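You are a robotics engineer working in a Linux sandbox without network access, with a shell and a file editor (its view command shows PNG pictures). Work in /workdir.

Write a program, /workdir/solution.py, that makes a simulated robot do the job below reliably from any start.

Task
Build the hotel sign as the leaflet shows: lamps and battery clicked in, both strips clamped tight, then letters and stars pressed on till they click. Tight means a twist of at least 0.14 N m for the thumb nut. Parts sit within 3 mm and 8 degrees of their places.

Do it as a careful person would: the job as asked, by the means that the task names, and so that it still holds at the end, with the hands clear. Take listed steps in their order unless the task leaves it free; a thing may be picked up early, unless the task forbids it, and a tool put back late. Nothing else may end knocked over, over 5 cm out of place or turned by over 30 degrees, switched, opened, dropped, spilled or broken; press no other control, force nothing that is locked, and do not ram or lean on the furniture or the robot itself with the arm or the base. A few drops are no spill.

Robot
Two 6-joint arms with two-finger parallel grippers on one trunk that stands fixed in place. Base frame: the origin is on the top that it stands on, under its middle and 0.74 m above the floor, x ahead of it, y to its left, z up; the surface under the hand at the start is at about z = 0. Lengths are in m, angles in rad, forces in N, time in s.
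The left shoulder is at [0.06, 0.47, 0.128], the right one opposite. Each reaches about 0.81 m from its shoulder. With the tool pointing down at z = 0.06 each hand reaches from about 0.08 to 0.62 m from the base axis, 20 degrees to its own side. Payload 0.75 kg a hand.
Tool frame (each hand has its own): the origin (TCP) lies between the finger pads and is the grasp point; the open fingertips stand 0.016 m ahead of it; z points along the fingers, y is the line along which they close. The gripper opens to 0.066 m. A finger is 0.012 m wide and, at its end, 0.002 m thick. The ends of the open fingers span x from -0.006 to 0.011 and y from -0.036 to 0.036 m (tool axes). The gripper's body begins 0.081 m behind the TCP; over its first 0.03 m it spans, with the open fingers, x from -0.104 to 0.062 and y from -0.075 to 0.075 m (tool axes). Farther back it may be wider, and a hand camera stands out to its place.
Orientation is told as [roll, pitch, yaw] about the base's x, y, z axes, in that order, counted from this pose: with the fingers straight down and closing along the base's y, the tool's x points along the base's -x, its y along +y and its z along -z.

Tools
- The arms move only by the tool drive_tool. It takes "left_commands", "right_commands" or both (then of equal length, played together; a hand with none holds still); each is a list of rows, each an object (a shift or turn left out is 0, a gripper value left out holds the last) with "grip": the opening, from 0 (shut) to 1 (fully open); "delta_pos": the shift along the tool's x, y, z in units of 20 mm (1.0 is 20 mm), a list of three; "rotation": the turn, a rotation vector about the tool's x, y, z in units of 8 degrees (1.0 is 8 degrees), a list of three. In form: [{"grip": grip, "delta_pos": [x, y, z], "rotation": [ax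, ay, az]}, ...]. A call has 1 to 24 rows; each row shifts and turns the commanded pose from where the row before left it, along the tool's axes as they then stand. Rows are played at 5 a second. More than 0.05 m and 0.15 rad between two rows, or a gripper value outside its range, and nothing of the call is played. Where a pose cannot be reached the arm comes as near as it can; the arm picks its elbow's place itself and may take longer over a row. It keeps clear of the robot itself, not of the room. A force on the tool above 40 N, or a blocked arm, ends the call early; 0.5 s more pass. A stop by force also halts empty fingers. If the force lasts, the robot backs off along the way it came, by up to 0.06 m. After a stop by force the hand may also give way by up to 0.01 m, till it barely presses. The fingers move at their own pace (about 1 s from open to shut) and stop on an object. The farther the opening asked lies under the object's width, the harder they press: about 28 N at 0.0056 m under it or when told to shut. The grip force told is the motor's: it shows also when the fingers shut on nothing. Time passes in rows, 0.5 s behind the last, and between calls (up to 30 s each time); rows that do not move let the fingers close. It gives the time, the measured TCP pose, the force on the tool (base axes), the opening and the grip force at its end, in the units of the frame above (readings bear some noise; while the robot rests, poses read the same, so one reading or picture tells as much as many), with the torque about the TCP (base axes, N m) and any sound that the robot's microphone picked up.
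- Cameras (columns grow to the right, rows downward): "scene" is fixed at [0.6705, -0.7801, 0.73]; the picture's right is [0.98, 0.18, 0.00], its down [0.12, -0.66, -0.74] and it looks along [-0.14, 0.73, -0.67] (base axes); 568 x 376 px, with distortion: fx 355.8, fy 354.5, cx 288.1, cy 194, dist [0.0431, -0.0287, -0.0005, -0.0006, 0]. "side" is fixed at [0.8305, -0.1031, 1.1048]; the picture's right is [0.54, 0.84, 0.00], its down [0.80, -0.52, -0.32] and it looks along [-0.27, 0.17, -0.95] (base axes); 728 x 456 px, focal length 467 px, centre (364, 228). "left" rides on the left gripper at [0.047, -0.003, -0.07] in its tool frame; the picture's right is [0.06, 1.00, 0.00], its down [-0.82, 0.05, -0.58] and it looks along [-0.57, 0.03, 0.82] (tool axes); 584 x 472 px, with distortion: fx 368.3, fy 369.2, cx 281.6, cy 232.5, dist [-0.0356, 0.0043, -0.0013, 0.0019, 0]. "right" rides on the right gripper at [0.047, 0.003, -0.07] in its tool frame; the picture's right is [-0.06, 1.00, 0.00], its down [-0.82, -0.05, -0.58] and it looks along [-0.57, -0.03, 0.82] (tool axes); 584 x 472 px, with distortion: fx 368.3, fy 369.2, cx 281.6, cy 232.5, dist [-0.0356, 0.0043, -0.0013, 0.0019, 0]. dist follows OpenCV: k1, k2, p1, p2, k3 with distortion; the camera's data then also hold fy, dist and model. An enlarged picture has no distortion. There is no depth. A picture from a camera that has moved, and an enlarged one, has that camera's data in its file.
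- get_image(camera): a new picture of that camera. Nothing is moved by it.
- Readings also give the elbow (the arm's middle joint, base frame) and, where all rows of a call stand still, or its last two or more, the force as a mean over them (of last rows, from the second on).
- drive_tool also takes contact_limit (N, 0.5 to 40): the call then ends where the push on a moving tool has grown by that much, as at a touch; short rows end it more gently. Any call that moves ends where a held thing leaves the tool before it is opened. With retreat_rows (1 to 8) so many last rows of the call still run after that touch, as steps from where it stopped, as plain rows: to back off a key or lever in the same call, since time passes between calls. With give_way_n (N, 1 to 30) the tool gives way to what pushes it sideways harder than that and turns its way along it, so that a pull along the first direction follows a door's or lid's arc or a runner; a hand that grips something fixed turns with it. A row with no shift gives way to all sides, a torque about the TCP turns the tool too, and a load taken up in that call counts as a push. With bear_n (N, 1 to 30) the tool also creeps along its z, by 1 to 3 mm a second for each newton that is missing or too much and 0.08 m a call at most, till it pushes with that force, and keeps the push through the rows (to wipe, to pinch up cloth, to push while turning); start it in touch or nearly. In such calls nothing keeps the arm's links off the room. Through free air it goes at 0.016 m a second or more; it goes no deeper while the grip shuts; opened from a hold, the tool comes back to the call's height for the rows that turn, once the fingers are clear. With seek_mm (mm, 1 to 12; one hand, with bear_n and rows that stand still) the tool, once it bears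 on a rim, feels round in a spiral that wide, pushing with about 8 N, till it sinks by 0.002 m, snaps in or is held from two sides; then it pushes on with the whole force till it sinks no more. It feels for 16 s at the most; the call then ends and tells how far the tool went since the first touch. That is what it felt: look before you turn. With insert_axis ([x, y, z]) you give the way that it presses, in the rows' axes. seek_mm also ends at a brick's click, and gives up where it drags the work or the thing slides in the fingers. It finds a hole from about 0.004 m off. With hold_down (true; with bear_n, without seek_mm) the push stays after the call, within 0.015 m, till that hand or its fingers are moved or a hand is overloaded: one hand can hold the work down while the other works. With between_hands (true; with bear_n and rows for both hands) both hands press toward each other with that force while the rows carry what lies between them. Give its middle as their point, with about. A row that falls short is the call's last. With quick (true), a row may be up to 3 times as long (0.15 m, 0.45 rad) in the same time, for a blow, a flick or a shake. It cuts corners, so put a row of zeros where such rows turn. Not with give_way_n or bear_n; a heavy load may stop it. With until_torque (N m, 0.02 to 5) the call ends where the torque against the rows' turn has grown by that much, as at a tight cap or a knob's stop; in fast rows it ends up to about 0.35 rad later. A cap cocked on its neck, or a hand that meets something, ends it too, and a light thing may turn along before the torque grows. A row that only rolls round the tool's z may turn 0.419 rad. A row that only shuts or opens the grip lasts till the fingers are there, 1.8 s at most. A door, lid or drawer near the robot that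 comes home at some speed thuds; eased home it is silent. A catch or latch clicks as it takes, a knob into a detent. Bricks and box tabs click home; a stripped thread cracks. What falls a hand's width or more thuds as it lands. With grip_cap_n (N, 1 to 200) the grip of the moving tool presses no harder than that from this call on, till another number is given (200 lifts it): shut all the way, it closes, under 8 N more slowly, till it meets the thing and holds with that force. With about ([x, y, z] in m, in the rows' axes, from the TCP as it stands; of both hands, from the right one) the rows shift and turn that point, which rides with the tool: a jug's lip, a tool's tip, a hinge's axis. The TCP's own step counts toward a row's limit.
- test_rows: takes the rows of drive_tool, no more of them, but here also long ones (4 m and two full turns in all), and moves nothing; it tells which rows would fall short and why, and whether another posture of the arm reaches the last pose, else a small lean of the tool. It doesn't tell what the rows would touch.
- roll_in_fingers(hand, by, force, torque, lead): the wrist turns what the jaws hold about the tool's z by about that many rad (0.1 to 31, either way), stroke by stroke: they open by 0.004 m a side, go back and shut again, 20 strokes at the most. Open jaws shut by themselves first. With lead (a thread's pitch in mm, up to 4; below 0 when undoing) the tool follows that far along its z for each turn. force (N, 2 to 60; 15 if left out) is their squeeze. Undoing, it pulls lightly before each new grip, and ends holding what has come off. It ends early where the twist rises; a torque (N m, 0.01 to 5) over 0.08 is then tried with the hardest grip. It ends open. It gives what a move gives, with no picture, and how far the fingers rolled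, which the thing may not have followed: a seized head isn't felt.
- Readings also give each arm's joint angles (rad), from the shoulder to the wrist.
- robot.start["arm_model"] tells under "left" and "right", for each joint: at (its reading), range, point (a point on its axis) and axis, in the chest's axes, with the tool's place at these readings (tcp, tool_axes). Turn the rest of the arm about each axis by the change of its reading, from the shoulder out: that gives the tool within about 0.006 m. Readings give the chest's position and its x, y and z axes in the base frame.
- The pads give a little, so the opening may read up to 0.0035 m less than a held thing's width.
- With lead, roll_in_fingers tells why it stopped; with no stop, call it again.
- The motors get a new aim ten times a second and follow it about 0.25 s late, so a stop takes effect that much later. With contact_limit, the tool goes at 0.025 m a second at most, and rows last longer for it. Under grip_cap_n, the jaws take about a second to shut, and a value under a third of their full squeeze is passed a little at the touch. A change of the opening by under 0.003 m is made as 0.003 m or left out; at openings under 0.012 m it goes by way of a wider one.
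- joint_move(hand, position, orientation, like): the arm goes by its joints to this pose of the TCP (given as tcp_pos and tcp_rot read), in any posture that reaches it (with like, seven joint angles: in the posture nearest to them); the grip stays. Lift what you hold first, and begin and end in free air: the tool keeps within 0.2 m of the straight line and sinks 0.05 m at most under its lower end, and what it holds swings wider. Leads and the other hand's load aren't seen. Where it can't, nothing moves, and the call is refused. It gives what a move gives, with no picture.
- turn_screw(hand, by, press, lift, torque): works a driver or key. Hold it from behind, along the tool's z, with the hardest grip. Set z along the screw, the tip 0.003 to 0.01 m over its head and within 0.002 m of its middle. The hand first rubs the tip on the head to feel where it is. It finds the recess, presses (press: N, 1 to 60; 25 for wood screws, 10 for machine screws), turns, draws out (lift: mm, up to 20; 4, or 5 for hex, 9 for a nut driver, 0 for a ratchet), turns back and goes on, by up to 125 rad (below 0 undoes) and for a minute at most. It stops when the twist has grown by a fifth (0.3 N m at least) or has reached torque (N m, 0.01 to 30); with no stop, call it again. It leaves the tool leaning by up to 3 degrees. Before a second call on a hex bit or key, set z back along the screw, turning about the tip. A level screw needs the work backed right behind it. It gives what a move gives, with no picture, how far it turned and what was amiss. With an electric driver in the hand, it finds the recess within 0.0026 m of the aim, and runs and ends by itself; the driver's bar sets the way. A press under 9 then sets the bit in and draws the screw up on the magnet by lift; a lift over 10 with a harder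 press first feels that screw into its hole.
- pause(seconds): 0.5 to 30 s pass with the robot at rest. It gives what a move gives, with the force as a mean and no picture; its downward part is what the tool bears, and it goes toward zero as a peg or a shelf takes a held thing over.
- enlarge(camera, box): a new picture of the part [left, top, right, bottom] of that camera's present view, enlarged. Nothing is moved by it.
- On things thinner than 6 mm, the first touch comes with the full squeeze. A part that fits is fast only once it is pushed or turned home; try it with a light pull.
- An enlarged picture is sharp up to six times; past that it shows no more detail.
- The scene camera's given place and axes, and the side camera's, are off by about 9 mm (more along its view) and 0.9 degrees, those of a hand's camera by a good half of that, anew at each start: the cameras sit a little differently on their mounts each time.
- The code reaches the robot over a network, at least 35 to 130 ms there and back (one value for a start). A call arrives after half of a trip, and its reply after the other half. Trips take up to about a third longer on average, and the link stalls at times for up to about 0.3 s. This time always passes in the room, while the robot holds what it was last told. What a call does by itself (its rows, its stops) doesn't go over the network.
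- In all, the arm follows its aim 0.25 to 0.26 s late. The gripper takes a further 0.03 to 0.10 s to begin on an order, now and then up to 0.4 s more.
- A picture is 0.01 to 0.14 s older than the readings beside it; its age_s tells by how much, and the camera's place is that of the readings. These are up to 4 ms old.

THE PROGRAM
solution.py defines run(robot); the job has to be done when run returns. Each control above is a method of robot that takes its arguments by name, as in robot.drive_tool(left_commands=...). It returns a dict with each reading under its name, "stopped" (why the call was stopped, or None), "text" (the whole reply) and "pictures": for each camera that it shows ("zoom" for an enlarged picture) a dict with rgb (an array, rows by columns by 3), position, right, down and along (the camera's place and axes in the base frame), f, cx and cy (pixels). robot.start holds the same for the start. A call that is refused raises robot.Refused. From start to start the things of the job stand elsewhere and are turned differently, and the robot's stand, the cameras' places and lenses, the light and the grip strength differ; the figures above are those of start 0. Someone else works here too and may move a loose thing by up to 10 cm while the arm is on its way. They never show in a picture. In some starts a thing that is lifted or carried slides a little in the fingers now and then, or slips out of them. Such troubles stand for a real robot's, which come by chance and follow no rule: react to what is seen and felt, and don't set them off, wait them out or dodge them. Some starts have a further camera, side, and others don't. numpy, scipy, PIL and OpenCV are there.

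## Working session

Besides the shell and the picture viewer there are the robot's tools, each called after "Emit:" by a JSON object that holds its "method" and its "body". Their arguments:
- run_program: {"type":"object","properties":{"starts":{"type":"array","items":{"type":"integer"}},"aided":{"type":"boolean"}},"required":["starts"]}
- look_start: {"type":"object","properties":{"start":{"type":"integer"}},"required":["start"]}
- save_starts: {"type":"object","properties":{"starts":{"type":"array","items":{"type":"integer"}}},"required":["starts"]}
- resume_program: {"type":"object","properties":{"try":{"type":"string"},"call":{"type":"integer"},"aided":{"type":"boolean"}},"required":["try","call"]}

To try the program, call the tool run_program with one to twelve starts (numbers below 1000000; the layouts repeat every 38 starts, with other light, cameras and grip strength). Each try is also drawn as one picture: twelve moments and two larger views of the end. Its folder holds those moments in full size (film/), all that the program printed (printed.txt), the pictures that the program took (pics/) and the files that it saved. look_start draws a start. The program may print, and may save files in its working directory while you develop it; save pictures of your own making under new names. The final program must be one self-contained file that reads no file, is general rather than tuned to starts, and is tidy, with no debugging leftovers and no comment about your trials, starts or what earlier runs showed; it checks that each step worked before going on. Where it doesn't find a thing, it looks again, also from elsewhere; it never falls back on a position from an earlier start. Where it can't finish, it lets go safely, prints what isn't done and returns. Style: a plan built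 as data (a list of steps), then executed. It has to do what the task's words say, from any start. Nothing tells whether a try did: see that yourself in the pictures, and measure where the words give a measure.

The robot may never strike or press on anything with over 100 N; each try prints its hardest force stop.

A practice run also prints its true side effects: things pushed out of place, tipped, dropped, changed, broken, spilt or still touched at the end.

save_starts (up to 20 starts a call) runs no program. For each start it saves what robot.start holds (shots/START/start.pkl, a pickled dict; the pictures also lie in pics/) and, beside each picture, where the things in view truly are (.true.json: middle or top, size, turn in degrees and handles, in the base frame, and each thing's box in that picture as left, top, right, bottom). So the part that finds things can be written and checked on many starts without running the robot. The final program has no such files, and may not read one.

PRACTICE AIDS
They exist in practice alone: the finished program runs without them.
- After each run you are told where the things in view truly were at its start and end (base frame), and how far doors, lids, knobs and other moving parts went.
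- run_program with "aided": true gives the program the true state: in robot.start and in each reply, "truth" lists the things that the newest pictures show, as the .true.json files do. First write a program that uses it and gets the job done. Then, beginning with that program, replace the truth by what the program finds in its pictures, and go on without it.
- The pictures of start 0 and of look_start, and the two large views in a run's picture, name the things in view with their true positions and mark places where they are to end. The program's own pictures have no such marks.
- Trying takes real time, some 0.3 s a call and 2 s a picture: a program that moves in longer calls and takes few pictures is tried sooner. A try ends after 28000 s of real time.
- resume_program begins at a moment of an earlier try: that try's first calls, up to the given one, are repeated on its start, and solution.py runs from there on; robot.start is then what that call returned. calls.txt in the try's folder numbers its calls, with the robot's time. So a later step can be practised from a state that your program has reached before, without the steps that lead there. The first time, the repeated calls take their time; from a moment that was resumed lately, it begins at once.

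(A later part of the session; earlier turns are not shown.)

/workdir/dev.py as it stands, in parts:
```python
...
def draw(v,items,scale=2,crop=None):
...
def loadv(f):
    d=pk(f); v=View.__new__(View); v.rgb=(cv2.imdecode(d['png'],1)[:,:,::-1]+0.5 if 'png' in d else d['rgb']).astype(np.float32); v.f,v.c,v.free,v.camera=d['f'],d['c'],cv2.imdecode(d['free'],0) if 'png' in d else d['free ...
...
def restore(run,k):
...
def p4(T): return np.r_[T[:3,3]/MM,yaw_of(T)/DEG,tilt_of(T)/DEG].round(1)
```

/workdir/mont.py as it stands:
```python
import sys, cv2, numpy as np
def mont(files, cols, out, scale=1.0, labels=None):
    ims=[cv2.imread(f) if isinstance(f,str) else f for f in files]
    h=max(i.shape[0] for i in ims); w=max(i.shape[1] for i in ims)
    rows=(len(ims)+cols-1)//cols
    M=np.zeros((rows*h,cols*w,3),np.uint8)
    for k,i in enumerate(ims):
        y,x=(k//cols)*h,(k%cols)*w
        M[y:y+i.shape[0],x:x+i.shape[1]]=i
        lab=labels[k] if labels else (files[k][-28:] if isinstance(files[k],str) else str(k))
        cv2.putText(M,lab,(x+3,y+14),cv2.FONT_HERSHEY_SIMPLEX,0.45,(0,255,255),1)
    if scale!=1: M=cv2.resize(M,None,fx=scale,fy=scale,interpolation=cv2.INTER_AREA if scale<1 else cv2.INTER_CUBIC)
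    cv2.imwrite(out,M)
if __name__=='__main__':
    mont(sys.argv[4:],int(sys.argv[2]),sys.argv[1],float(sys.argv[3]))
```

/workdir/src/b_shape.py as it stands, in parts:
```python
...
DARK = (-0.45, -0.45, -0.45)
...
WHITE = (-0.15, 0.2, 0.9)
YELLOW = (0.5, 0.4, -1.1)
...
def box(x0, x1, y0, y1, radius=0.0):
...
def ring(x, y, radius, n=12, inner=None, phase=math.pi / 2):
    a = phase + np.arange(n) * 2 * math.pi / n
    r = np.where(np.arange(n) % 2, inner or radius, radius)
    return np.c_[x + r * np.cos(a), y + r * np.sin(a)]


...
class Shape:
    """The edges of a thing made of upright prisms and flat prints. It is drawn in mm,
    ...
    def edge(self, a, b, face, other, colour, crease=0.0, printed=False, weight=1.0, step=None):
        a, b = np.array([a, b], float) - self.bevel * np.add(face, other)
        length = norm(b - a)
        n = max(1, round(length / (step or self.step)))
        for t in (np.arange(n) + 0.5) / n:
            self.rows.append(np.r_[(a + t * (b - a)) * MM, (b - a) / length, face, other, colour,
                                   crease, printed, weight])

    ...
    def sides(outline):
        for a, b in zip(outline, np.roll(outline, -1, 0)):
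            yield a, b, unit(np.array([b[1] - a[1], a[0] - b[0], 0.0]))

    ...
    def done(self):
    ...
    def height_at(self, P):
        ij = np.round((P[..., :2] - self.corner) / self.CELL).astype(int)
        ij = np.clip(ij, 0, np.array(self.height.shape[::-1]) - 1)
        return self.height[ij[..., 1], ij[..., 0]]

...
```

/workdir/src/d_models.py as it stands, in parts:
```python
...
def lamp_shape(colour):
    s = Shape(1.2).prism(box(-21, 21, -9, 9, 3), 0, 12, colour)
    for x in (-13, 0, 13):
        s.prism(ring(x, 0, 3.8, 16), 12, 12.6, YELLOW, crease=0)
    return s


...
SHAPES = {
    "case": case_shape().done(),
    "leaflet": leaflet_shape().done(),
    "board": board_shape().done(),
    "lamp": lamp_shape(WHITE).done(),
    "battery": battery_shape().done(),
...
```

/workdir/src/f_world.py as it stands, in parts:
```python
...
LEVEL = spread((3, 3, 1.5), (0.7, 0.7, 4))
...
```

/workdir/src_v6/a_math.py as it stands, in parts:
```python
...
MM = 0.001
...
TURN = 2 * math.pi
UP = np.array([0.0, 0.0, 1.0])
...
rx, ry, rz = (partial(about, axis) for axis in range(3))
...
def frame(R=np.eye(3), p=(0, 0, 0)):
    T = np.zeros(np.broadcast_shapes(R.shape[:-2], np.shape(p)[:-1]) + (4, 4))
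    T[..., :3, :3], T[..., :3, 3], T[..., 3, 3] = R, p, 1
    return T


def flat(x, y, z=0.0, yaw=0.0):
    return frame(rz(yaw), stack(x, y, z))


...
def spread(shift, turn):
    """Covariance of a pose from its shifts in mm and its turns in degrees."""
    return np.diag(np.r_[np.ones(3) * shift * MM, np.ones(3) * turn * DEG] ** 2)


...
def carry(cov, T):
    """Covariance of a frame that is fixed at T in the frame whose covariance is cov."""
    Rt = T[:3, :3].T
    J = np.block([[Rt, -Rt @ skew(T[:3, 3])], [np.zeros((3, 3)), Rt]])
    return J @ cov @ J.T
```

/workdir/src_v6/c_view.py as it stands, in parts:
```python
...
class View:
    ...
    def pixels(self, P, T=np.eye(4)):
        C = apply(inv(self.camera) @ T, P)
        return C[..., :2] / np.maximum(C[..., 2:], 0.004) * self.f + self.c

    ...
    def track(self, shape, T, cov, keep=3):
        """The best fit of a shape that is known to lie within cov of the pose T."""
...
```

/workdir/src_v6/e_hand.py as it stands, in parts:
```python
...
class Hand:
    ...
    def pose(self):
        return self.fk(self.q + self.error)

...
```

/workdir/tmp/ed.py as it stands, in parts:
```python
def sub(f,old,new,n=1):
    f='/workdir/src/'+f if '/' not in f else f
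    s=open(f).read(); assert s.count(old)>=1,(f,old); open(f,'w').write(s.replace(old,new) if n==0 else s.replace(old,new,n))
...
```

View /workdir/tmp/o.png

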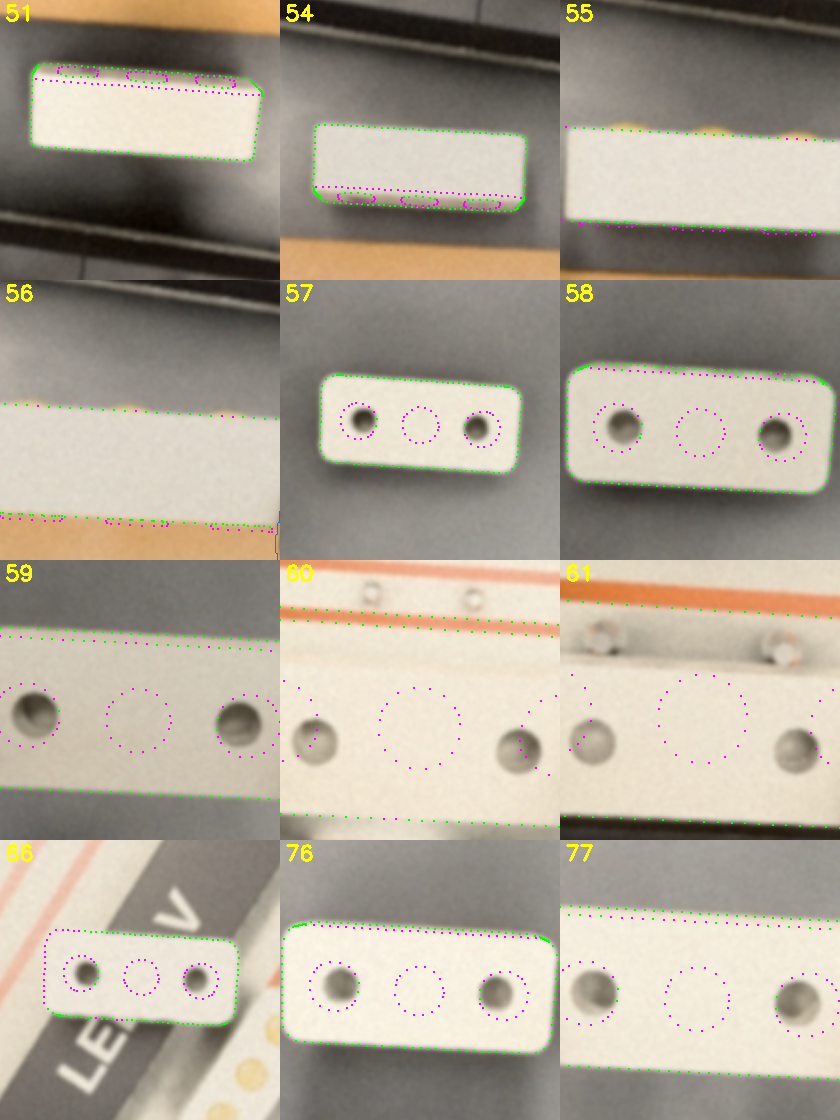

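```bash
cd /workdir && grep -B14 -A22 "TROUBLE in pick" runs/025_start22/log.txt | cut -c1-200; echo ======; grep -B16 -A12 "has slid" runs/025_start1/log.txt | cut -c1-200;  echo ======; grep -B5 -A14 "T isn't" runs/025_start37/log.txt | cut -c1-200
```

```text
  DRAG [ 479 -159    0  141    0] None
STEP 2 click in a lamp call 83 t 98.4 cpu 32 MB 239
  route lamp [457 315   5 143   0] ('left', 'lean', 15, 'open', 33, 'tip', [1, 0, 6], 'elbow 1.25')
     r jump #84 t 102.3 tip [ 370.8 -448.6  220.9] dq [ -644  -746   783   -84   -22 -1737] lag [ -4 -29   1   0  -2  -3] F [8.7 2.1 3.5] Mz -0.06 w 65.9 0.0  
     l jump #85 t 103.8 tip [464.8 309.5  94. ] dq [-335  637 -427   54   28    2] lag [ -2   1 -19   2   8   2] F [-10.9   4.9  -2.4] Mz 0.03 w 65.9 0.1  
  thing 0.97 [458.1 312.8   8.4 142.4   0.2] change [-2.4  1.5  3.  -0.   0.  -0.2] v024
     l glide #87 t 104.9 tip [457.8 313.7  44. ] dq [   0   35  118    5 -136   -2] lag [-2 -3  2  1 -5 -4] F [ 0.7 -0.7  3. ] Mz -0.01 w 65.9 0.1  
  thing 0.98 [462.7 306.9   8.  142.5   0.2] change [-7.2  1.9 -0.4 -0.1 -0.   0.1] v025
     l grip #89 t 106.4 tip [457.2 313.5  41.7] dq [-2  2  5  2 -6 -2] lag [ 0 -5 -3 -1  1 -2] F [ 1.9 -0.1  3.1] Mz -0.01 w 33.1 0.0  
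     l glide #90 t 107.4 tip [461.4 307.7  16.5] dq [ -7  56  -7  -2 -45 -14] lag [ -2   0 -10  -3 -10  -1] F [-10.9   6.3   5.3] Mz -0.08 w 33.1 0.2  
     l inch #91 t 108.3 tip [461.7 307.6  16.4] dq [ 0  0  0  0 -2  0] lag [  0 -24   6  -3 -19  -2] F [-3.   1.1  2.1] Mz -0.04 w 33.1 0.6  
     l inch #92 t 109.3 tip [462.7 307.1  16.1] dq [ 0  0  0  0 -5  0] lag [  0 -24  10  -3 -17  -3] F [ 5.1 -1.6  9.9] Mz -0.13 w 33.1 0.3  
     l inch #93 t 110.3 tip [462.7 307.1  16.4] dq [ 0 -2  2  0 -2  0] lag [  0 -22   9  -3 -14  -4] F [ 6.6 -1.6  9.5] Mz -0.07 w 33.1 0.0  
     l grip #94 t 111.4 tip [462.8 305.4  15.5] dq [-1  0  2 -5 -7 -3] lag [  1 -22   7   2  -7  -1] F [ 4.8 -1.9  4. ] Mz -0.02 w 0.0 25.5  
!!! TROUBLE in pick the lamp has slipped out of the fingers v026
     l grip #95 t 112.4 tip [463.3 306.1  15.5] dq [ 0  0  0  4 -1  0] lag [  1 -22   7  -2  -6  -1] F [ 4.3 -1.8  1.8] Mz -0.02 w 16.0 0.0  
     l glide #96 t 113.8 tip [467.  303.2  73.4] dq [  -2  -45 -124   -2  178    7] lag [ -4 -45 -18  -2   2   4] F [-0.1 -0.6 -4.8] Mz -0.02 w 16.0 0.0  
     l jump #97 t 115.3 tip [372.9 449.2 218.9] dq [ 351 -681  431  -61    0   14] lag [  3 -35   5  -2   0  -1] F [ 9.5 -0.4  2. ] Mz 0.06 w 16.0 0.1  
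     r jump #98 t 116.7 tip [ 426.7 -204.6  140.7] dq [ 562  555 -464  -12  -14   77] lag [  4   0 -17  -1  -2   5] F [-8.8 -6.7 -2.4] Mz 0.03 w 65.9 0.1  
   case 0.90 [ 478.6 -159.3    0.   141.     0.1] err [-1.5  0.1 -0.5  4.9 -0.2  1.9] v027
     r jump #100 t 118.5 tip [ 372.2 -448.7  220.6] dq [-561 -556  463    5   10  -77] lag [ -6 -29   1   4   5  -2] F [ 8.2 -0.4  2.4] Mz 0.02 w 65.9 0.0  
     l jump #101 t 119.9 tip [456.5 305.3 186.5] dq [-533  572 -562  429  263  782] lag [ -5  -2 -14  10   4   4] F [-10.2   7.   -3.7] Mz -0.08 w 16.0 0.1  
     l grip #102 t 121.2 tip [456.9 304.5 187.3] dq [-5  2 -3  9  2  3] lag [  0  -4 -11   1   2   1] F [-7.6  5.4 -2.7] Mz -0.09 w 65.9 0.0  
  find {'lamp': 1} lamp 0.98/1.00 [482 282   7 142   0]
  shots v028
  route lamp [436 256   8 130   3] ('left', 'lean', -11, 'open', 57, 'tip', [0, 0, 6], 'elbow 1.43')
     l jump #104 t 124.1 tip [442.5 261.3  81.9] dq [ 185  -52  350 -614 -471 1033] lag [  5 -41   0 -10  -1  13] F [10.4 -4.5 -0.3] Mz -0.03 w 65.9 0.1  
  thing 0.98 [438.  255.1   8.3 129.9   0.3] change [-1.8 -1.2  0.1 -3.7 -0.1 -0.4] v029
     l glide #106 t 125.2 tip [439.3 256.5  41.4] dq [ -38   17  110   45 -173  -19] lag [-6 -5  6 -1 -5 -4] F [1.  0.3 3.7] Mz -0.05 w 65.9 0.1  
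  thing 0.97 [437.9 255.6   7.9 130.2   0.5] change [ 0.5 -0.3 -0.4 -0.3  0.   0.2] v030
     l glide #108 t 126.2 tip [439.  256.3  12.8] dq [ -2  39  42  -2 -86  11] lag [-5 -6  3 -4 -1 -4] F [1.4 0.1 3. ] Mz 0.01 w 56.9 0.0  
     l inch #109 t 127.2 tip [436.2 256.2  11.1] dq [ 0  0  7 -7  0  1] lag [  0 -25  -4  -4   9   3] F [ 5.6 -3.3 -0.8] Mz 0.01 w 56.9 0.0  
     l inch #110 t 128.1 tip [436.1 256.2  12.5] dq [ 0  0 -5  0  9  0] lag [  0 -25 -17  -5   5   2] F [-3.4  2.  -2.5] Mz -0.02 w 56.9 0.0  
     l inch #111 t 129.1 tip [438.3 254.   13.8] dq [ 0  0 -5 -5 -5  6] lag [  0 -25 -12   1  -5   0] F [-4.1  2.3 -1.8] Mz -0.01 w 56.9 0.0  
     l grip #112 t 131.0 tip [440.3 254.   14.2] dq [ 0  0 -2  4 -5  0] lag [  0 -25 -10  -3   0   0] F [-1.9  0.9 -0.7] Mz 0.0 w 41.0 32.9  
     l glide #113 t 132.1 tip [443.9 258.9  72.7] dq [ 12 -75 -92  13 169 -18] lag [ -1 -48 -13  -1   8  -2] F [ 0.  -0.5 -5. ] Mz 0.03 w 41.0 33.1  
  load 0.93 K [ 4.7 -0.2 22.3] v031
======
  thing 0.95 [ 612.5 -239.2    6.    62.     0.1] change [-0.9 -0.2 -0.2  0.   0.2 -0. ] v079
     r glide #244 t 258.1 tip [ 612.3 -240.4   41.1] dq [-20  35  53  -1 -97   6] lag [-1 -4  0 -5 -8  4] F [2.9 1.8 3.4] Mz -0.04 w 65.7 0.1  
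  thing 0.90 [ 611.8 -239.3    5.5   61.8    2. ] change [-0.5  0.6 -0.5  2.  -0.  -0.2] v080
     r glide #246 t 259.2 tip [ 610.2 -240.4    7.7] dq [ -8  45  20  26 -39  -9] lag [-3 -7 -6  2 -5  2] F [-6.2 -3.   1.9] Mz -0.03 w 65.7 0.1  
     r inch #247 t 260.2 tip [ 612.2 -240.8   12.8] dq [ -2  -2 -13   0   9   2] lag [  2 -23 -13  -6  -3   0] F [1.3 0.4 0.3] Mz -0.05 w 65.7 0.0  
     r grip #248 t 261.6 tip [ 612.9 -239.5   13.1] dq [ 2  0  0 -2 -5  0] lag [  0 -23 -13  -4   2   0] F [6.3 3.5 1.8] Mz -0.03 w 55.2 32.5  
     r glide #249 t 263.0 tip [ 604.  -237.8   65.5] dq [ 10 -43 -96   5 160 -16] lag [  2 -54 -20   2   3  -7] F [-1.6 -0.5 -6. ] Mz -0.01 w 55.2 32.9  
  load 0.83 K [ 1.7 -0.  22.1] v081
  onward 0.4 ([438, -70, 7, 99, 0], 'SEAT', 'lean', 13, 'elbow 1.08') tip [ 0.  -0.8  7. ] firm [0.3]
     r glide #251 t 264.0 tip [ 602.1 -236.6   79.1] dq [  2 -11 -25   4  33  -9] lag [  0 -43 -16  -1   2   0] F [-5.4 -3.4 -5.5] Mz -0.05 w 55.2 33.0  
     r jump #252 t 265.3 tip [429.8 -72.4  78. ] dq [ 407 -258  468   26 -239 -202] lag [  3 -51   5   0  -5  -7] F [ 9.1 12.5 -0.6] Mz -0.06 w 54.9 32.3  
  sight 0.78 rel [-3.6  8.8 59.1  6.7  1.4 -0.6] K [-0.5  0.  25.9] case 0.77 [392.7 -14.6   0.  -80.8   0. ] v082
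     r glide #254 t 266.8 tip [438.2 -71.2  42.9] dq [  15   -7  152  -84 -232   73] lag [  6 -49   6 -10 -10  12] F [ 8.9 10.2 -1.6] Mz -0.01 w 54.9 31.6  
  sight 0.85 rel [-0.2  1.  23.2  0.5  0.1  0. ] K [-0.7  0.  27.9] case 0.69 [393.3 -15.2  -0.  -80.8   0.1] v083
     r glide #256 t 267.9 tip [438.  -71.   33.1] dq [  2  10  21 -15 -36  18] lag [ 1 -6 -1  2 -2 -2] F [2.2 1.5 4. ] Mz -0.05 w 54.9 31.8  
  sight 0.87 rel [-0.3 -0.7 14.  -0.4 -0.1  0.1] K [-0.7 -0.  28.2] case 0.67 [392.7 -15.   -0.2 -81.    0.1] v084
!!! TROUBLE in enter the battery has slid in the fingers v085
     r glide #258 t 269.4 tip [432.8 -73.5  72.5] dq [  5 -59 -34  15  96 -21] lag [  2 -43 -24   2   9  -7] F [-0.7 -0.8 -6. ] Mz 0.02 w 54.9 31.9  
  onward 1.6 ([300, -420, 0, 160, 0], 'REST', 'lean', 18, 'elbow 2.35') tip [-0.  -0.5 13.5] firm [inf]
     r jump #259 t 273.2 tip [ 296.7 -432.4   90.5] dq [-1042  -894  1083   604    -6  3904] lag [ -2 -25   3   0  -5   4] F [ 8.  -1.   0.7] Mz 0.1 w 54.9 31.8  
     r glide #260 t 274.4 tip [ 300.1 -419.6   26.4] dq [  61  159  122   87 -286  -77] lag [ 3  3 -4 -2  2  3] F [ 2.  -1.1  4.1] Mz 0.07 w 54.9 31.9  
     r glide #261 t 275.7 tip [ 301.4 -419.6   14.1] dq [  4  44  12  20 -51 -30] lag [-1  5  3  7 -1 -6] F [ 0.  -1.6 10.1] Mz 0.16 w 54.9 32.5  
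     r grip #262 t 276.7 tip [ 300.4 -418.7   12.3] dq [ 0  7  2  7 -1 -5] lag [-1 -2  1  0  0 -1] F [ 0.6 -0.5  4. ] Mz 0.0 w 66.0 0.1  
     r glide #263 t 278.0 tip [ 297.7 -428.5   79.3] dq [ -44 -201 -100 -103  270  114] lag [ -4 -25 -11   1   6  -3] F [ 0.3 -0.1 -6.2] Mz -0.05 w 66.0 0.0  
     r jump #264 t 280.5 tip [350.  -73.5 141.7] dq [ 1058   937 -1478  -374   688 -1706] lag [  3  -4 -17  -4   3  -2] F [ -8.9 -12.4  -5.1] Mz -0.03 w 66.0 0.0  
   case 0.86 [392.6 -15.3   0.  -80.8   0. ] err [-0.3 -0.2  0.5 -2.   2.3 -0.9] v086
     r jump #266 t 282.7 tip [ 298.8 -409.9  181.8] dq [-766 -569  801   87  204  271] lag [ -5 -34   4   5   5   4] F [9.5 1.6 1.1] Mz -0.01 w 66.0 0.0  
  shots v087
  route battery [ 300 -421    0  160    1] ('right', 'lean', 7, 'open', 66, 'tip', [0, 0, 6], 'elbow 2.19')
======
  route T [ 405 -405    4   90    1] ('right', 'lean', 27, 'open', 55, 'tip', [2, 0, 7], 'elbow 1.89')
     l glide #785 t 910.3 tip [448.8  18.4  72.2] dq [  2  -5 -10   4  18  -6] lag [  3 -48 -16   1   8  -4] F [ 0.4 -0.4 -4.3] Mz 0.03 w 55.1 0.1  
     l jump #786 t 912.9 tip [372.7 448.  219.4] dq [ 689 -831  654  291  440 2463] lag [  5 -31   1   1   6   8] F [ 8.  -1.1  2.5] Mz 0.01 w 55.1 0.1  
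     r jump #787 t 914.7 tip [ 407.  -424.3   97. ] dq [-232  213  267  504 -366 1419] lag [-5  0  5  8 -4  3] F [ 2.3 -0.9  4.1] Mz 0.15 w 41.3 0.0  
     r grip #788 t 915.9 tip [ 407.3 -424.3   96. ] dq [-2  4  0  4  0  1] lag [-3 -4  5  4 -4  2] F [1.4 0.1 3.7] Mz 0.08 w 66.0 0.1  
!!! TROUBLE in see_thing the T isn't where it was v258
     r jump #790 t 917.8 tip [ 368.8 -450.7  216.1] dq [  222  -217  -250  -499   370 -1410] lag [  6 -30 -14  -6   3  -1] F [ 0.5 -0.5 -6. ] Mz -0.06 w 66.0 0.1  
     l jump #791 t 919.4 tip [410.7 128.1 139.8] dq [-731  672 -659   58   40  532] lag [ -5  -4 -12   4   1   7] F [-8.2  8.7 -3.9] Mz 0.01 w 55.1 0.0  
     l grip #792 t 921.2 tip [411.  127.  139.4] dq [-2  2 -2  2 -2  0] lag [ -3  -6 -10   2   3   7] F [ 3.4 -3.5  2.1] Mz 0.01 w 66.0 0.0  
   case 0.77 [416.5  58.6   0.   90.1   0. ] err [ 1.   0.4 -0.8 -1.8  0.4  0.7] v259
     l jump #794 t 923.3 tip [371.8 449.4 220.5] dq [ 737 -671  654  -58  -28 -515] lag [  3 -34   7  -2  -6  -9] F [ 8.3 -0.8  3.9] Mz -0.03 w 66.0 0.0  
     r jump #795 t 924.5 tip [ 393.  -405.2  187.1] dq [ 326  346 -234 -318  267 -441] lag [  6   2 -18 -10  10  -6] F [-9.2 -3.3 -4.1] Mz 0.03 w 66.0 0.0  
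  find {'T': 1} 
  shots v260
     r jump #797 t 925.5 tip [ 396.9 -405.   163.1] dq [  2  22  51  -4 -73  17] lag [ 1  0  5  0 -6  5] F [2.4 0.9 4.2] Mz -0.04 w 66.0 0.0  
  find {'T': 1} 
  shots v261
     r jump #799 t 926.7 tip [ 386.1 -443.9  145.6] dq [-201 -137  181  161 -204   72] lag [ -8 -40   9   8 -12  -2] F [10.2  1.7  2.2] Mz 0.0 w 66.0 0.0  
  find {'T': 1} 
  shots v262
```

```bash
cd /workdir && cat src/b_shape.py; sed -n 1,117p src/a_math.py
```

```text
# ---------------------------------------------------------------- shapes

# How the colour changes from outside an edge to inside it; ANY takes every change.
ANY = (0, 0, 0)
DARK = (-0.45, -0.45, -0.45)
LIGHT = (0.45, 0.45, 0.45)
RED = (0.8, -0.9, 0)
PINK = (0.6, -1.2, -0.6)
WHITE = (-0.15, 0.2, 0.9)
YELLOW = (0.5, 0.4, -1.1)
ORANGE = (0.4, -0.3, -0.8)
BLUE = (-0.8, -0.2, 0.8)


def box(x0, x1, y0, y1, radius=0.0):
    corners = np.array([(x1, y0), (x1, y1), (x0, y1), (x0, y0)], float)
    if not radius:
        return corners
    inward = np.array([(-1, 1), (-1, -1), (1, -1), (1, 1)]) * radius
    angles = [np.linspace(k - 1, k, 4) * math.pi / 2 for k in range(4)]
    return np.vstack([c + i + radius * np.c_[np.cos(a), np.sin(a)]
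                      for c, i, a in zip(corners, inward, angles)])


def ring(x, y, radius, n=12, inner=None, phase=math.pi / 2):
    a = phase + np.arange(n) * 2 * math.pi / n
    r = np.where(np.arange(n) % 2, inner or radius, radius)
    return np.c_[x + r * np.cos(a), y + r * np.sin(a)]


def disc(radius):
    return cv2.getStructuringElement(cv2.MORPH_ELLIPSE, (2 * radius + 1,) * 2)


class Shape:
    """The edges of a thing made of upright prisms and flat prints. It is drawn in mm,
    with outlines running counter-clockwise and holes clockwise."""

    CELL = 0.5 * MM

    def __init__(self, step=1.5, bevel=0.0):
        self.step, self.bevel, self.rows, self.solids = step, bevel, [], []

    def edge(self, a, b, face, other, colour, crease=0.0, printed=False, weight=1.0, step=None):
        a, b = np.array([a, b], float) - self.bevel * np.add(face, other)
        length = norm(b - a)
        n = max(1, round(length / (step or self.step)))
        for t in (np.arange(n) + 0.5) / n:
            self.rows.append(np.r_[(a + t * (b - a)) * MM, (b - a) / length, face, other, colour,
                                   crease, printed, weight])

    @staticmethod
    def sides(outline):
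        for a, b in zip(outline, np.roll(outline, -1, 0)):
            yield a, b, unit(np.array([b[1] - a[1], a[0] - b[0], 0.0]))

    def mark(self, outline, z, colour, weight=1.0, step=None):
        for a, b, out in self.sides(np.array(outline, float)):
            self.edge((*a, z), (*b, z), UP, out, colour, printed=True, weight=weight, step=step)
        return self

    def prism(self, outline, z0, z1, colour, crease=0.5, foot=1.0, weight=1.0, step=None):
        outline = np.array(outline, float)
        sides = list(self.sides(outline))
        for (a, b, out), (_, c, nxt) in zip(sides, sides[1:] + sides[:1]):
            self.edge((*a, z1), (*b, z1), UP, out, colour, crease, weight=weight, step=step)
            if foot:
                self.edge((*a, z0), (*b, z0), -UP, out, colour, weight=weight * foot, step=step)
            if np.cross(out, nxt)[2] > 0:
                sharp = 0.6 * crease * (out @ nxt < 0.5)
                self.edge((*b, z0), (*b, z1), out, nxt, colour, sharp, weight=weight, step=step)
        return self.solid(outline, z0 if self.is_hole(outline) else z1)

    @staticmethod
    def is_hole(outline):
        return cv2.contourArea(outline.astype(np.float32), oriented=True) < 0

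    def solid(self, outline, z):
        self.solids.append((np.array(outline, float) * MM, z * MM))
        return self

    def add(self, other, T):
        R = T[:3, :3]
        for r in other.rows:
            self.rows.append(np.r_[apply(T, r[:3]), (r[3:12].reshape(3, 3) @ R.T).ravel(), r[12:17], r[17] / 2])
        self.solids += [(o @ R[:2, :2].T + T[:2, 3], z + T[2, 3]) for o, z in other.solids]
        return self

    def done(self):
        r = np.array(self.rows)
        self.point, self.along, self.face, self.other, self.colour = np.split(r[:, :15], 5, 1)
        self.crease, self.printed, self.weight = r[:, 15], r[:, 16] > 0, r[:, 17]
        corners = np.vstack([o for o, _ in self.solids])
        self.low, self.high = corners.min(0), corners.max(0)
        self.top = max(z for _, z in self.solids)
        self.corner = self.low - 2 * self.CELL
        size = np.ceil((self.high - self.corner) / self.CELL).astype(int) + 3
        self.height = np.full(size[::-1], -1.0, np.float32)
        for outline, z in self.solids:
            cells = np.round((outline - self.corner) / self.CELL * 16).astype(np.int32)
            filled = cv2.fillPoly(self.height.copy(), [cells], float(z), shift=4)
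            self.height = filled if self.is_hole(outline) else np.maximum(self.height, filled)
        self.height = cv2.erode(self.height, np.ones((3, 3)))
        return self

    def height_at(self, P):
        ij = np.round((P[..., :2] - self.corner) / self.CELL).astype(int)
        ij = np.clip(ij, 0, np.array(self.height.shape[::-1]) - 1)
        return self.height[ij[..., 1], ij[..., 0]]

    def seen_from(self, eye):
        """Indices, expected colour changes and weights of the edge points that an eye sees."""
        ray = unit(eye - self.point)
        a, b = (ray * self.face).sum(1), (ray * self.other).sum(1)
        outline = ((a > 0) != (b > 0)) | self.printed
        weight = self.weight * np.where(outline, 1.0, self.crease * (a > 0.03) * (b > 0.03))
        weight[self.printed & (a < 0.1)] = 0
        index = np.flatnonzero(weight > 0)
        ray, start = ray[index], self.point[index] + 0.2 * MM * (self.face + self.other)[index]
        length = np.clip((self.top - start[:, 2]) / np.maximum(ray[:, 2], 0.2), 0, None)
        path = start[:, None] + ray[:, None] * (length[:, None] * np.linspace(0.03, 1, 24) ** 1.3)[..., None]
        index = index[(self.height_at(path) < path[..., 2] + 0.3 * MM).all(1) | (ray[:, 2] < 0)]
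        return index, self.colour[index] * outline[index, None], weight[index]

import math
from collections import namedtuple
from functools import partial

import numpy as np
import cv2
from scipy import ndimage
from scipy.spatial.transform import Rotation

cv2.setNumThreads(1)

MM = 0.001
DEG = math.pi / 180
TURN = 2 * math.pi
UP = np.array([0.0, 0.0, 1.0])
DOWN = np.diag([-1.0, 1.0, -1.0])


# ---------------------------------------------------------------- frames

def about(axis, angle):
    R, i, j = np.zeros(np.shape(angle) + (3, 3)), (axis + 1) % 3, (axis + 2) % 3
    c, s = np.cos(angle), np.sin(angle)
    R[..., axis, axis], R[..., i, i], R[..., j, j], R[..., j, i], R[..., i, j] = 1, c, c, s, -s
    return R


rx, ry, rz = (partial(about, axis) for axis in range(3))


def rexp(v):
    return cv2.Rodrigues(np.array(v, float))[0]


def rlog(R):
    return Rotation.from_matrix(R).as_rotvec()


def stack(*parts):
    return np.stack(np.broadcast_arrays(*parts), -1)


def every(*values):
    """All combinations of these values, as one flat array for each."""
    return [a.ravel() for a in np.meshgrid(*values, indexing="ij")]


def frame(R=np.eye(3), p=(0, 0, 0)):
    T = np.zeros(np.broadcast_shapes(R.shape[:-2], np.shape(p)[:-1]) + (4, 4))
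    T[..., :3, :3], T[..., :3, 3], T[..., 3, 3] = R, p, 1
    return T


def flat(x, y, z=0.0, yaw=0.0):
    return frame(rz(yaw), stack(x, y, z))


def inv(T):
    R = np.swapaxes(T[..., :3, :3], -1, -2)
    return frame(R, -(R @ T[..., :3, 3:])[..., 0])


def apply(T, P):
    if T.ndim == 2:
        return np.asarray(P, float) @ T[:3, :3].T + T[:3, 3]
    return np.asarray(P, float) @ np.swapaxes(T[..., :3, :3], -1, -2) + T[..., None, :3, 3]


def shifted(T, d):
    return frame(T[..., :3, :3], T[..., :3, 3] + d)


def nudge(d):
    return frame(rexp(d[3:]), d[:3])


def offset(A, B):
    """Shift and turn that lead from frame A to frame B, in A's axes."""
    D = inv(A) @ B
    return np.r_[D[:3, 3], rlog(D[:3, :3])]


def norm(v):
    return float(np.linalg.norm(v))


def unit(v):
    return v / np.maximum(np.linalg.norm(v, axis=-1, keepdims=True), 1e-12)


def wrap(a, period=TURN):
    return (a + period / 2) % period - period / 2


def yaw_of(T):
    return math.atan2(T[1, 0] - T[0, 1], T[0, 0] + T[1, 1])


def tilt_of(T):
    return math.acos(np.clip(T[2, 2], -1, 1))


def spread(shift, turn):
    """Covariance of a pose from its shifts in mm and its turns in degrees."""
    return np.diag(np.r_[np.ones(3) * shift * MM, np.ones(3) * turn * DEG] ** 2)


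def skew(v):
    return np.array([[0, -v[2], v[1]], [v[2], 0, -v[0]], [-v[1], v[0], 0]])


def carry(cov, T):
    """Covariance of a frame that is fixed at T in the frame whose covariance is cov."""
    Rt = T[:3, :3].T
    J = np.block([[Rt, -Rt @ skew(T[:3, 3])], [np.zeros((3, 3)), Rt]])
    return J @ cov @ J.T
```

```bash
cd /workdir && export PYTHONPATH=$PYTHONPATH:. && cat > tmp/r2.py <<'E'
from dev import *
b=restore('025_start8',5)
for n in (51,52,53,54,55,56):
    f=glob.glob(f'runs/025_start8/v{n:03d}_*.pkl')[0]; v,P=loadv(f)
    shape=SHAPES['lamp']; out=[]
    for k in (-1,1):
        roll = frame(rx(k * TURN / 4), (0, k * shape.top / 2, shape.high[1]))
        fit=v.track(shape,flat(0.489,0.156,0,0)@roll,carry(spread((4,4,2.5),(0.5,0.5,2))+LEVEL,roll),3)
        out.append('%d sup %.2f ev %.0f share %.2f %s'%(k,fit.support,fit.evidence,fit.share,p4(fit.pose)))
    fit=v.track(shape,flat(0.489,0.156,0,0),spread((4,4,2.5),(0.5,0.5,2))+LEVEL,3)
    print(n,out,'level sup %.2f ev %.0f'%(fit.support,fit.evidence), 'cam',v.camera[:3,3]*1000)
E
python3 tmp/r2.py; grep -n "find" runs/025_start37/log.txt | cut -c1-260 | head -30
```

```text
51 ['-1 sup 0.65 ev 56 share 1.00 [490.  150.8   9.3  -0.4  87.2]', '1 sup 0.65 ev 50 share 1.00 [490.1 162.7   9.9  -0.9  92.8]'] level sup 0.38 ev 6 cam [483.28 179.5  154.15]
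52 ['-1 sup 0.53 ev 33 share 1.00 [489.8 152.7   8.8  -0.4  88.5]', '1 sup 0.58 ev 39 share 1.00 [489.8 164.6   9.1  -0.   91.6]'] level sup 0.49 ev 26 cam [493.98 241.78 132.07]
53 ['-1 sup 0.57 ev 37 share 1.00 [488.9 151.8   8.4  -0.5  87.7]', '1 sup 0.54 ev 35 share 1.00 [489.1 162.5   8.8  -0.3  90.1]'] level sup 0.43 ev 14 cam [484.28 133.63 160.29]
54 ['-1 sup 0.64 ev 53 share 1.00 [488.5 151.3   8.3  -0.5  87.1]', '1 sup 0.62 ev 44 share 1.00 [488.7 163.2   8.9  -0.7  92.9]'] level sup 0.36 ev 2 cam [486.68 182.94 163.41]
55 ['-1 sup 0.67 ev 58 share 1.11 [486.3 152.2  14.7  -0.6  87.8]', '1 sup 0.62 ev 39 share 1.00 [489.5 163.4  16.5  -0.6  86.9]'] level sup 0.35 ev 0 cam [486.11 160.95 122.62]
56 ['-1 sup 0.48 ev 21 share 1.14 [488.1 168.1   9.   -0.7  90. ]', '1 sup 0.25 ev -15 share 1.00 [488.2 180.    9.   -0.7  89.8]'] level sup 0.35 ev 0 cam [486.64 179.69 162.57]
2:  find {'leaflet': 1} leaflet 0.85/1.00 [313  26  17  89  60]
5:  find {'case': 1} case 0.87/0.75 [461   6  -4 102   3]
14:  find {'leaflet': 1} leaflet 0.81/0.83 [305  56   7  89  60]
20:  find {'board': 2} board 0.87/0.93 [ 534 -285   -1    0    0]
21:  find {'letter strip': 1, 'star strip': 1} letter strip 0.98/1.00 [ 534 -294   15 -180    0] | star strip 0.96/1.00 [ 535 -374   15 -180    0]
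22:  find {'bar': 2, 'battery': 1, 'nut': 2, 'lamp': 4, 'H': 1, 'O': 1, 'T': 1, 'E': 1, 'L': 1, 'star': 3} battery 0.97/1.00 [ 588 -204    6   90    0] | bar 0.91/1.00 [ 463 -177   16   90    0] | bar 0.90/1.16 [ 398 -228   12   76   13] | nut 0.89/1.00 [ 654 
36:  find {'board': 1} board 0.83/0.78 [530 344   0   0   0]
37:  find {'lamp': 4, 'H': 1, 'O': 1, 'E': 1, 'L': 1, 'star': 3} lamp 0.98/1.00 [387 240   7 127   0] | E 0.92/1.00 [554 226   7  91   0] | lamp 0.97/1.00 [465 370   7   5   0] | lamp 0.94/1.00 [501 459   7  79   0] | H 0.89/1.00 [568 345   6  90   1] | L 0.92
40:  find {'star': 1} 
43:  find {'star': 1} 
46:  find {'star': 1} 
49:  find {'star': 1} 
52:  find {'star': 1} star 0.74/0.87 [351 477   0  15   0]
428:  find {'bar': 1} bar 0.92/1.00 [405 160   1  92   1]
872:  find {'T': 1} 
875:  find {'T': 1} 
878:  find {'T': 1} 
881:  find {'T': 1} 
884:  find {'T': 1} 
887:  find {'T': 1} 
890:  find {'T': 1} 
894:  find {'T': 1} T 0.91/1.00 [643 428   7  92   0]
```

```bash
cd /workdir && cp -r src src_v7 && export PYTHONPATH=$PYTHONPATH:. && cat tmp/ed.py && cat > tmp/e1.py <<'E'
from tmp.ed import *
sub('src/b_shape.py','''        length = np.clip((self.top - start[:, 2]) / np.maximum(ray[:, 2], 0.2), 0, None)
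''','''        length = np.abs(self.top * (ray[:, 2] > 0) - start[:, 2]) / np.maximum(np.abs(ray[:, 2]), 0.2)
''')
sub('src/b_shape.py','''        index = index[(self.height_at(path) < path[..., 2] + 0.3 * MM).all(1) | (ray[:, 2] < 0)]
''','''        index = index[((self.height_at(path) < path[..., 2] + 0.3 * MM) | (path[..., 2] < 0.3 * MM)).all(1)]
''')
sub('src/b_shape.py','''    def prism(self, outline''','''    def sockets(self, places):
        """Add the round holes of the underside."""
        for x, y, radius in places:
            for a, b, out in self.sides(ring(x, y, radius)):
                self.edge((*a, 0), (*b, 0), -UP, out, DARK, printed=True, step=0.8)
        return self

    def prism(self, outline''')
sub('src/d_models.py','''    s = Shape(1.2).prism(box(-21, 21, -9, 9, 3), 0, 12, colour)
''','''    s = Shape(1.2).prism(box(-21, 21, -9, 9, 3), 0, 12, colour).sockets([(-12, 0, 2.5), (12, 0, 2.5)])
''')
E
python3 tmp/e1.py; python3 tmp/r2.py; cat > tmp/r3.py <<'E'
from dev import *
ims=[]
for n in (51,52,53,54,55):
    f=glob.glob(f'runs/025_start8/v{n:03d}_*.pkl')[0]; v,P=loadv(f)
    shape=SHAPES['lamp']; k=1
    roll = frame(rx(k * TURN / 4), (0, k * shape.top / 2, shape.high[1]))
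    fit=v.track(shape,flat(0.489,0.156,0,0)@roll,carry(spread((4,4,2.5),(0.5,0.5,2))+LEVEL,roll),3)
    c=v.pixels(UP*0.006,fit.pose); ims.append(draw(v,[(shape,fit.pose)],3,(c[0],c[1],85)))
f=glob.glob(f'runs/025_start8/v058_*.pkl')[0]; v,P=loadv(f)
fit=v.track(shape,P[0]@frame(rx(math.pi),UP*shape.top),spread(2,2)); print(fit.support,p4(fit.pose)); c=v.pixels(UP*0.006,fit.pose); ims.append(draw(v,[(shape,fit.pose)],3,(c[0],c[1],85)))
cv2.imwrite('tmp/o.png',np.vstack([np.hstack(ims[:3]),np.hstack(ims[3:])]))
E
python3 tmp/r3.py
```

```text
def sub(f,old,new,n=1):
    f='/workdir/src/'+f if '/' not in f else f
    s=open(f).read(); assert s.count(old)>=1,(f,old); open(f,'w').write(s.replace(old,new) if n==0 else s.replace(old,new,n))
def between(f,a,b,new):
    f='/workdir/src/'+f if '/' not in f else f
    s=open(f).read(); i=s.index(a); j=s.index(b,i) if b else len(s); open(f,'w').write(s[:i]+new+s[j:])
51 ['-1 sup 0.65 ev 56 share 1.00 [490.  150.8   9.3  -0.4  87.2]', '1 sup 0.80 ev 72 share 1.00 [490.1 162.7   9.9  -0.8  92.8]'] level sup 0.38 ev 6 cam [483.28 179.5  154.15]
52 ['-1 sup 0.53 ev 33 share 1.00 [489.8 152.7   8.8  -0.4  88.5]', '1 sup 0.76 ev 65 share 1.00 [489.8 164.7   8.4  -0.1  89.8]'] level sup 0.49 ev 26 cam [493.98 241.78 132.07]
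53 ['-1 sup 0.73 ev 50 share 1.00 [488.9 151.8   8.4  -0.5  87.7]', '1 sup 0.54 ev 35 share 1.00 [489.1 162.5   8.8  -0.3  90.1]'] level sup 0.43 ev 14 cam [484.28 133.63 160.29]
54 ['-1 sup 0.64 ev 53 share 1.00 [488.5 151.3   8.3  -0.5  87.1]', '1 sup 0.74 ev 63 share 1.00 [488.7 163.3   9.   -0.5  92.9]'] level sup 0.36 ev 2 cam [486.68 182.94 163.41]
55 ['-1 sup 0.60 ev 31 share 1.00 [486.  151.9  16.2  -0.6  90.1]', '1 sup 0.64 ev 33 share 1.00 [486.1 163.9  16.2  -0.6  90. ]'] level sup 0.35 ev 0 cam [486.11 160.95 122.62]
56 ['-1 sup 0.33 ev -2 share 1.00 [488.2 168.    9.   -0.7  90. ]', '1 sup 0.29 ev -7 share 1.00 [488.2 180.    9.   -0.7  89.8]'] level sup 0.35 ev 0 cam [486.64 179.69 162.57]
0.9412374220876941 [305.7 197.8  13.4  78.5 179.8]
```

View /workdir/tmp/o.png

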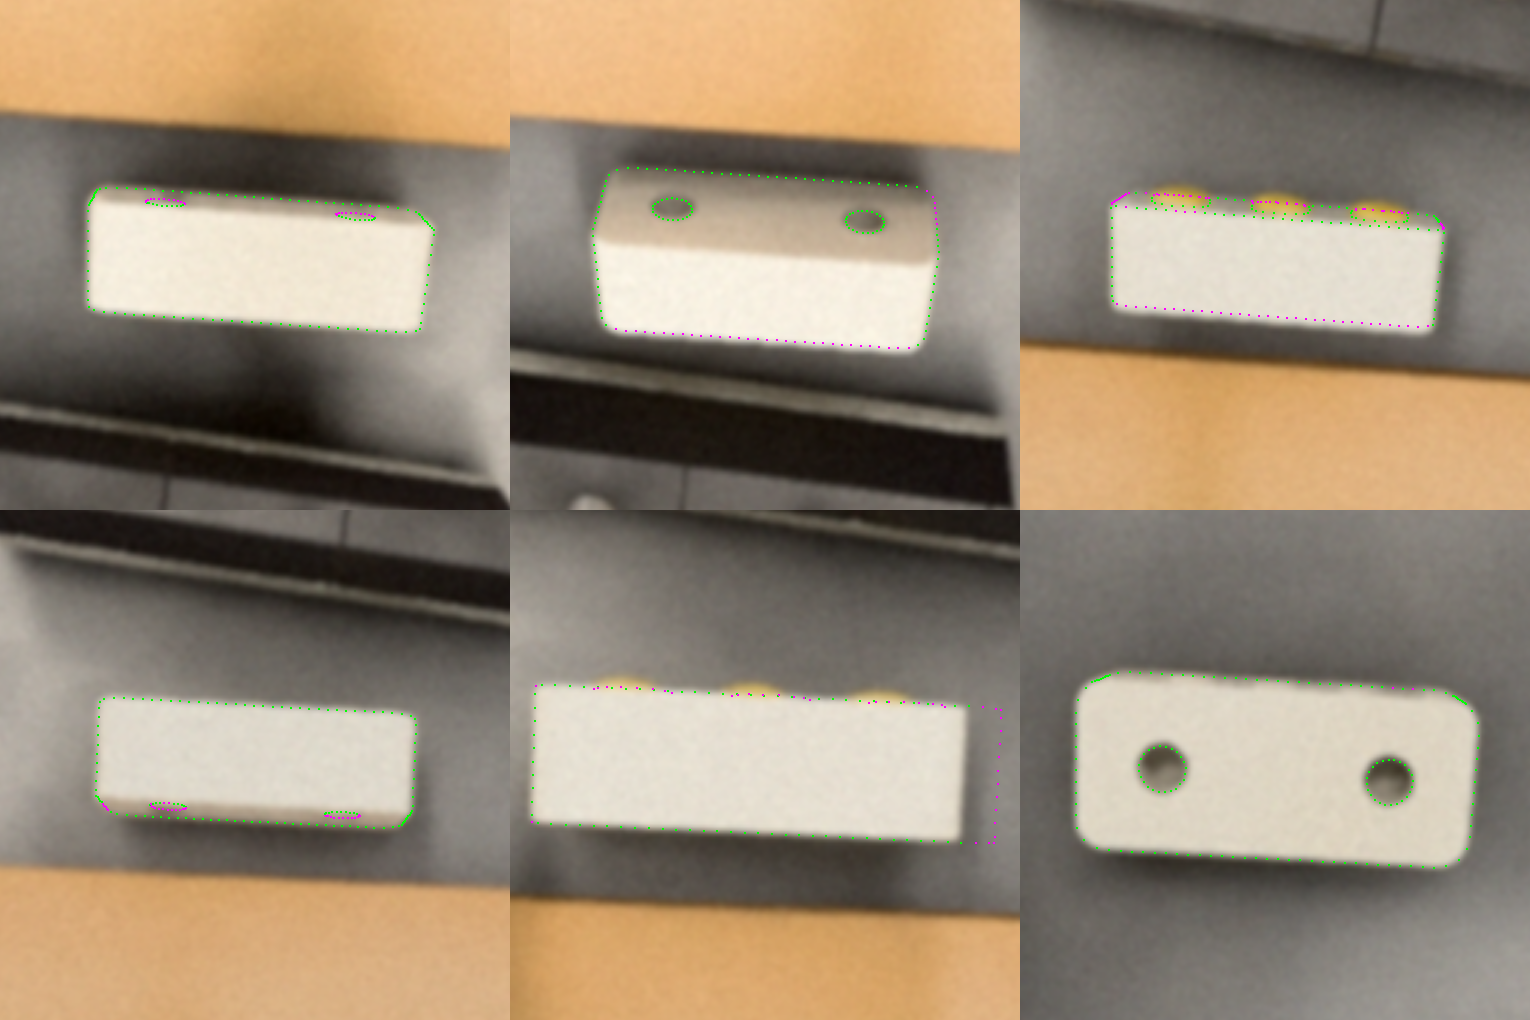

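```bash
cd /workdir && export PYTHONPATH=$PYTHONPATH:. && python3 - <<'E'
from tmp.ed import *
sub('src/b_shape.py','''-UP, out, colour, weight=weight * foot, step=step)''','''-UP, out, colour, crease, weight=weight * foot, step=step)''')
E
cat > tmp/r4.py <<'E'
from dev import *
def lamp(h,d,r):
    s = Shape(1.2).prism(box(-21, 21, -9, 9, 3), 0, h, WHITE).sockets([(-12, 0, 2.4), (12, 0, 2.4)])
    for x in (-13, 0, 13): s.prism(ring(x, 0, r, 16), h, h+d, YELLOW, crease=0)
    return s.done()
V=[loadv(glob.glob(f'runs/025_start8/v{n:03d}_*.pkl')[0])[0] for n in (51,52,53,54,55)]
for h in (12,12.4,12.7,13,13.4):
  for d,r in ((0.6,3.8),):
    shape=lamp(h,d,r); o=[]
    for i,v in enumerate(V):
        k=-1 if i==2 else 1
        s=[]
        for k in (k,-k):
            roll = frame(rx(k * TURN / 4), (0, k * shape.top / 2, shape.high[1]))
            fit=v.track(shape,flat(0.489,0.156,0,0)@roll,carry(spread((4,4,2.5),(0.5,0.5,2))+LEVEL,roll),3); s.append((fit.support,fit.evidence,fit.pose[2,3]*1000))
        o.append('%.2f %3.0f z%.1f /%.2f %3.0f'%(s[0]+s[1][:2]))
    print(h,d,r,' | '.join(o))
E
python3 tmp/r4.py
```

```text
12 0.6 3.8 0.73  67 z9.9 /0.65  56 | 0.75  70 z8.3 /0.53  33 | 0.65  44 z8.4 /0.54  35 | 0.68  58 z9.1 /0.64  53 | 0.64  33 z16.2 /0.60  31
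12.4 0.6 3.8 0.72  66 z9.2 /0.66  56 | 0.83  86 z8.6 /0.58  42 | 0.67  48 z8.3 /0.63  51 | 0.70  62 z8.5 /0.63  52 | 0.65  35 z13.1 /0.63  35
12.7 0.6 3.8 0.70  64 z8.8 /0.67  59 | 0.88  96 z8.4 /0.63  53 | 0.71  56 z8.0 /0.69  63 | 0.69  62 z8.2 /0.63  51 | 0.69  40 z8.4 /0.78  72
13 0.6 3.8 0.67  61 z8.6 /0.67  60 | 0.90  99 z7.8 /0.65  55 | 0.73  59 z7.3 /0.72  68 | 0.66  60 z8.0 /0.63  53 | 0.77  50 z8.0 /0.74  48
13.4 0.6 3.8 0.64  55 z6.9 /0.65  56 | 0.86  92 z7.0 /0.62  49 | 0.59  39 z6.6 /0.70  65 | 0.64  55 z6.7 /0.63  51 | 0.71  43 z7.1 /0.68  40
```

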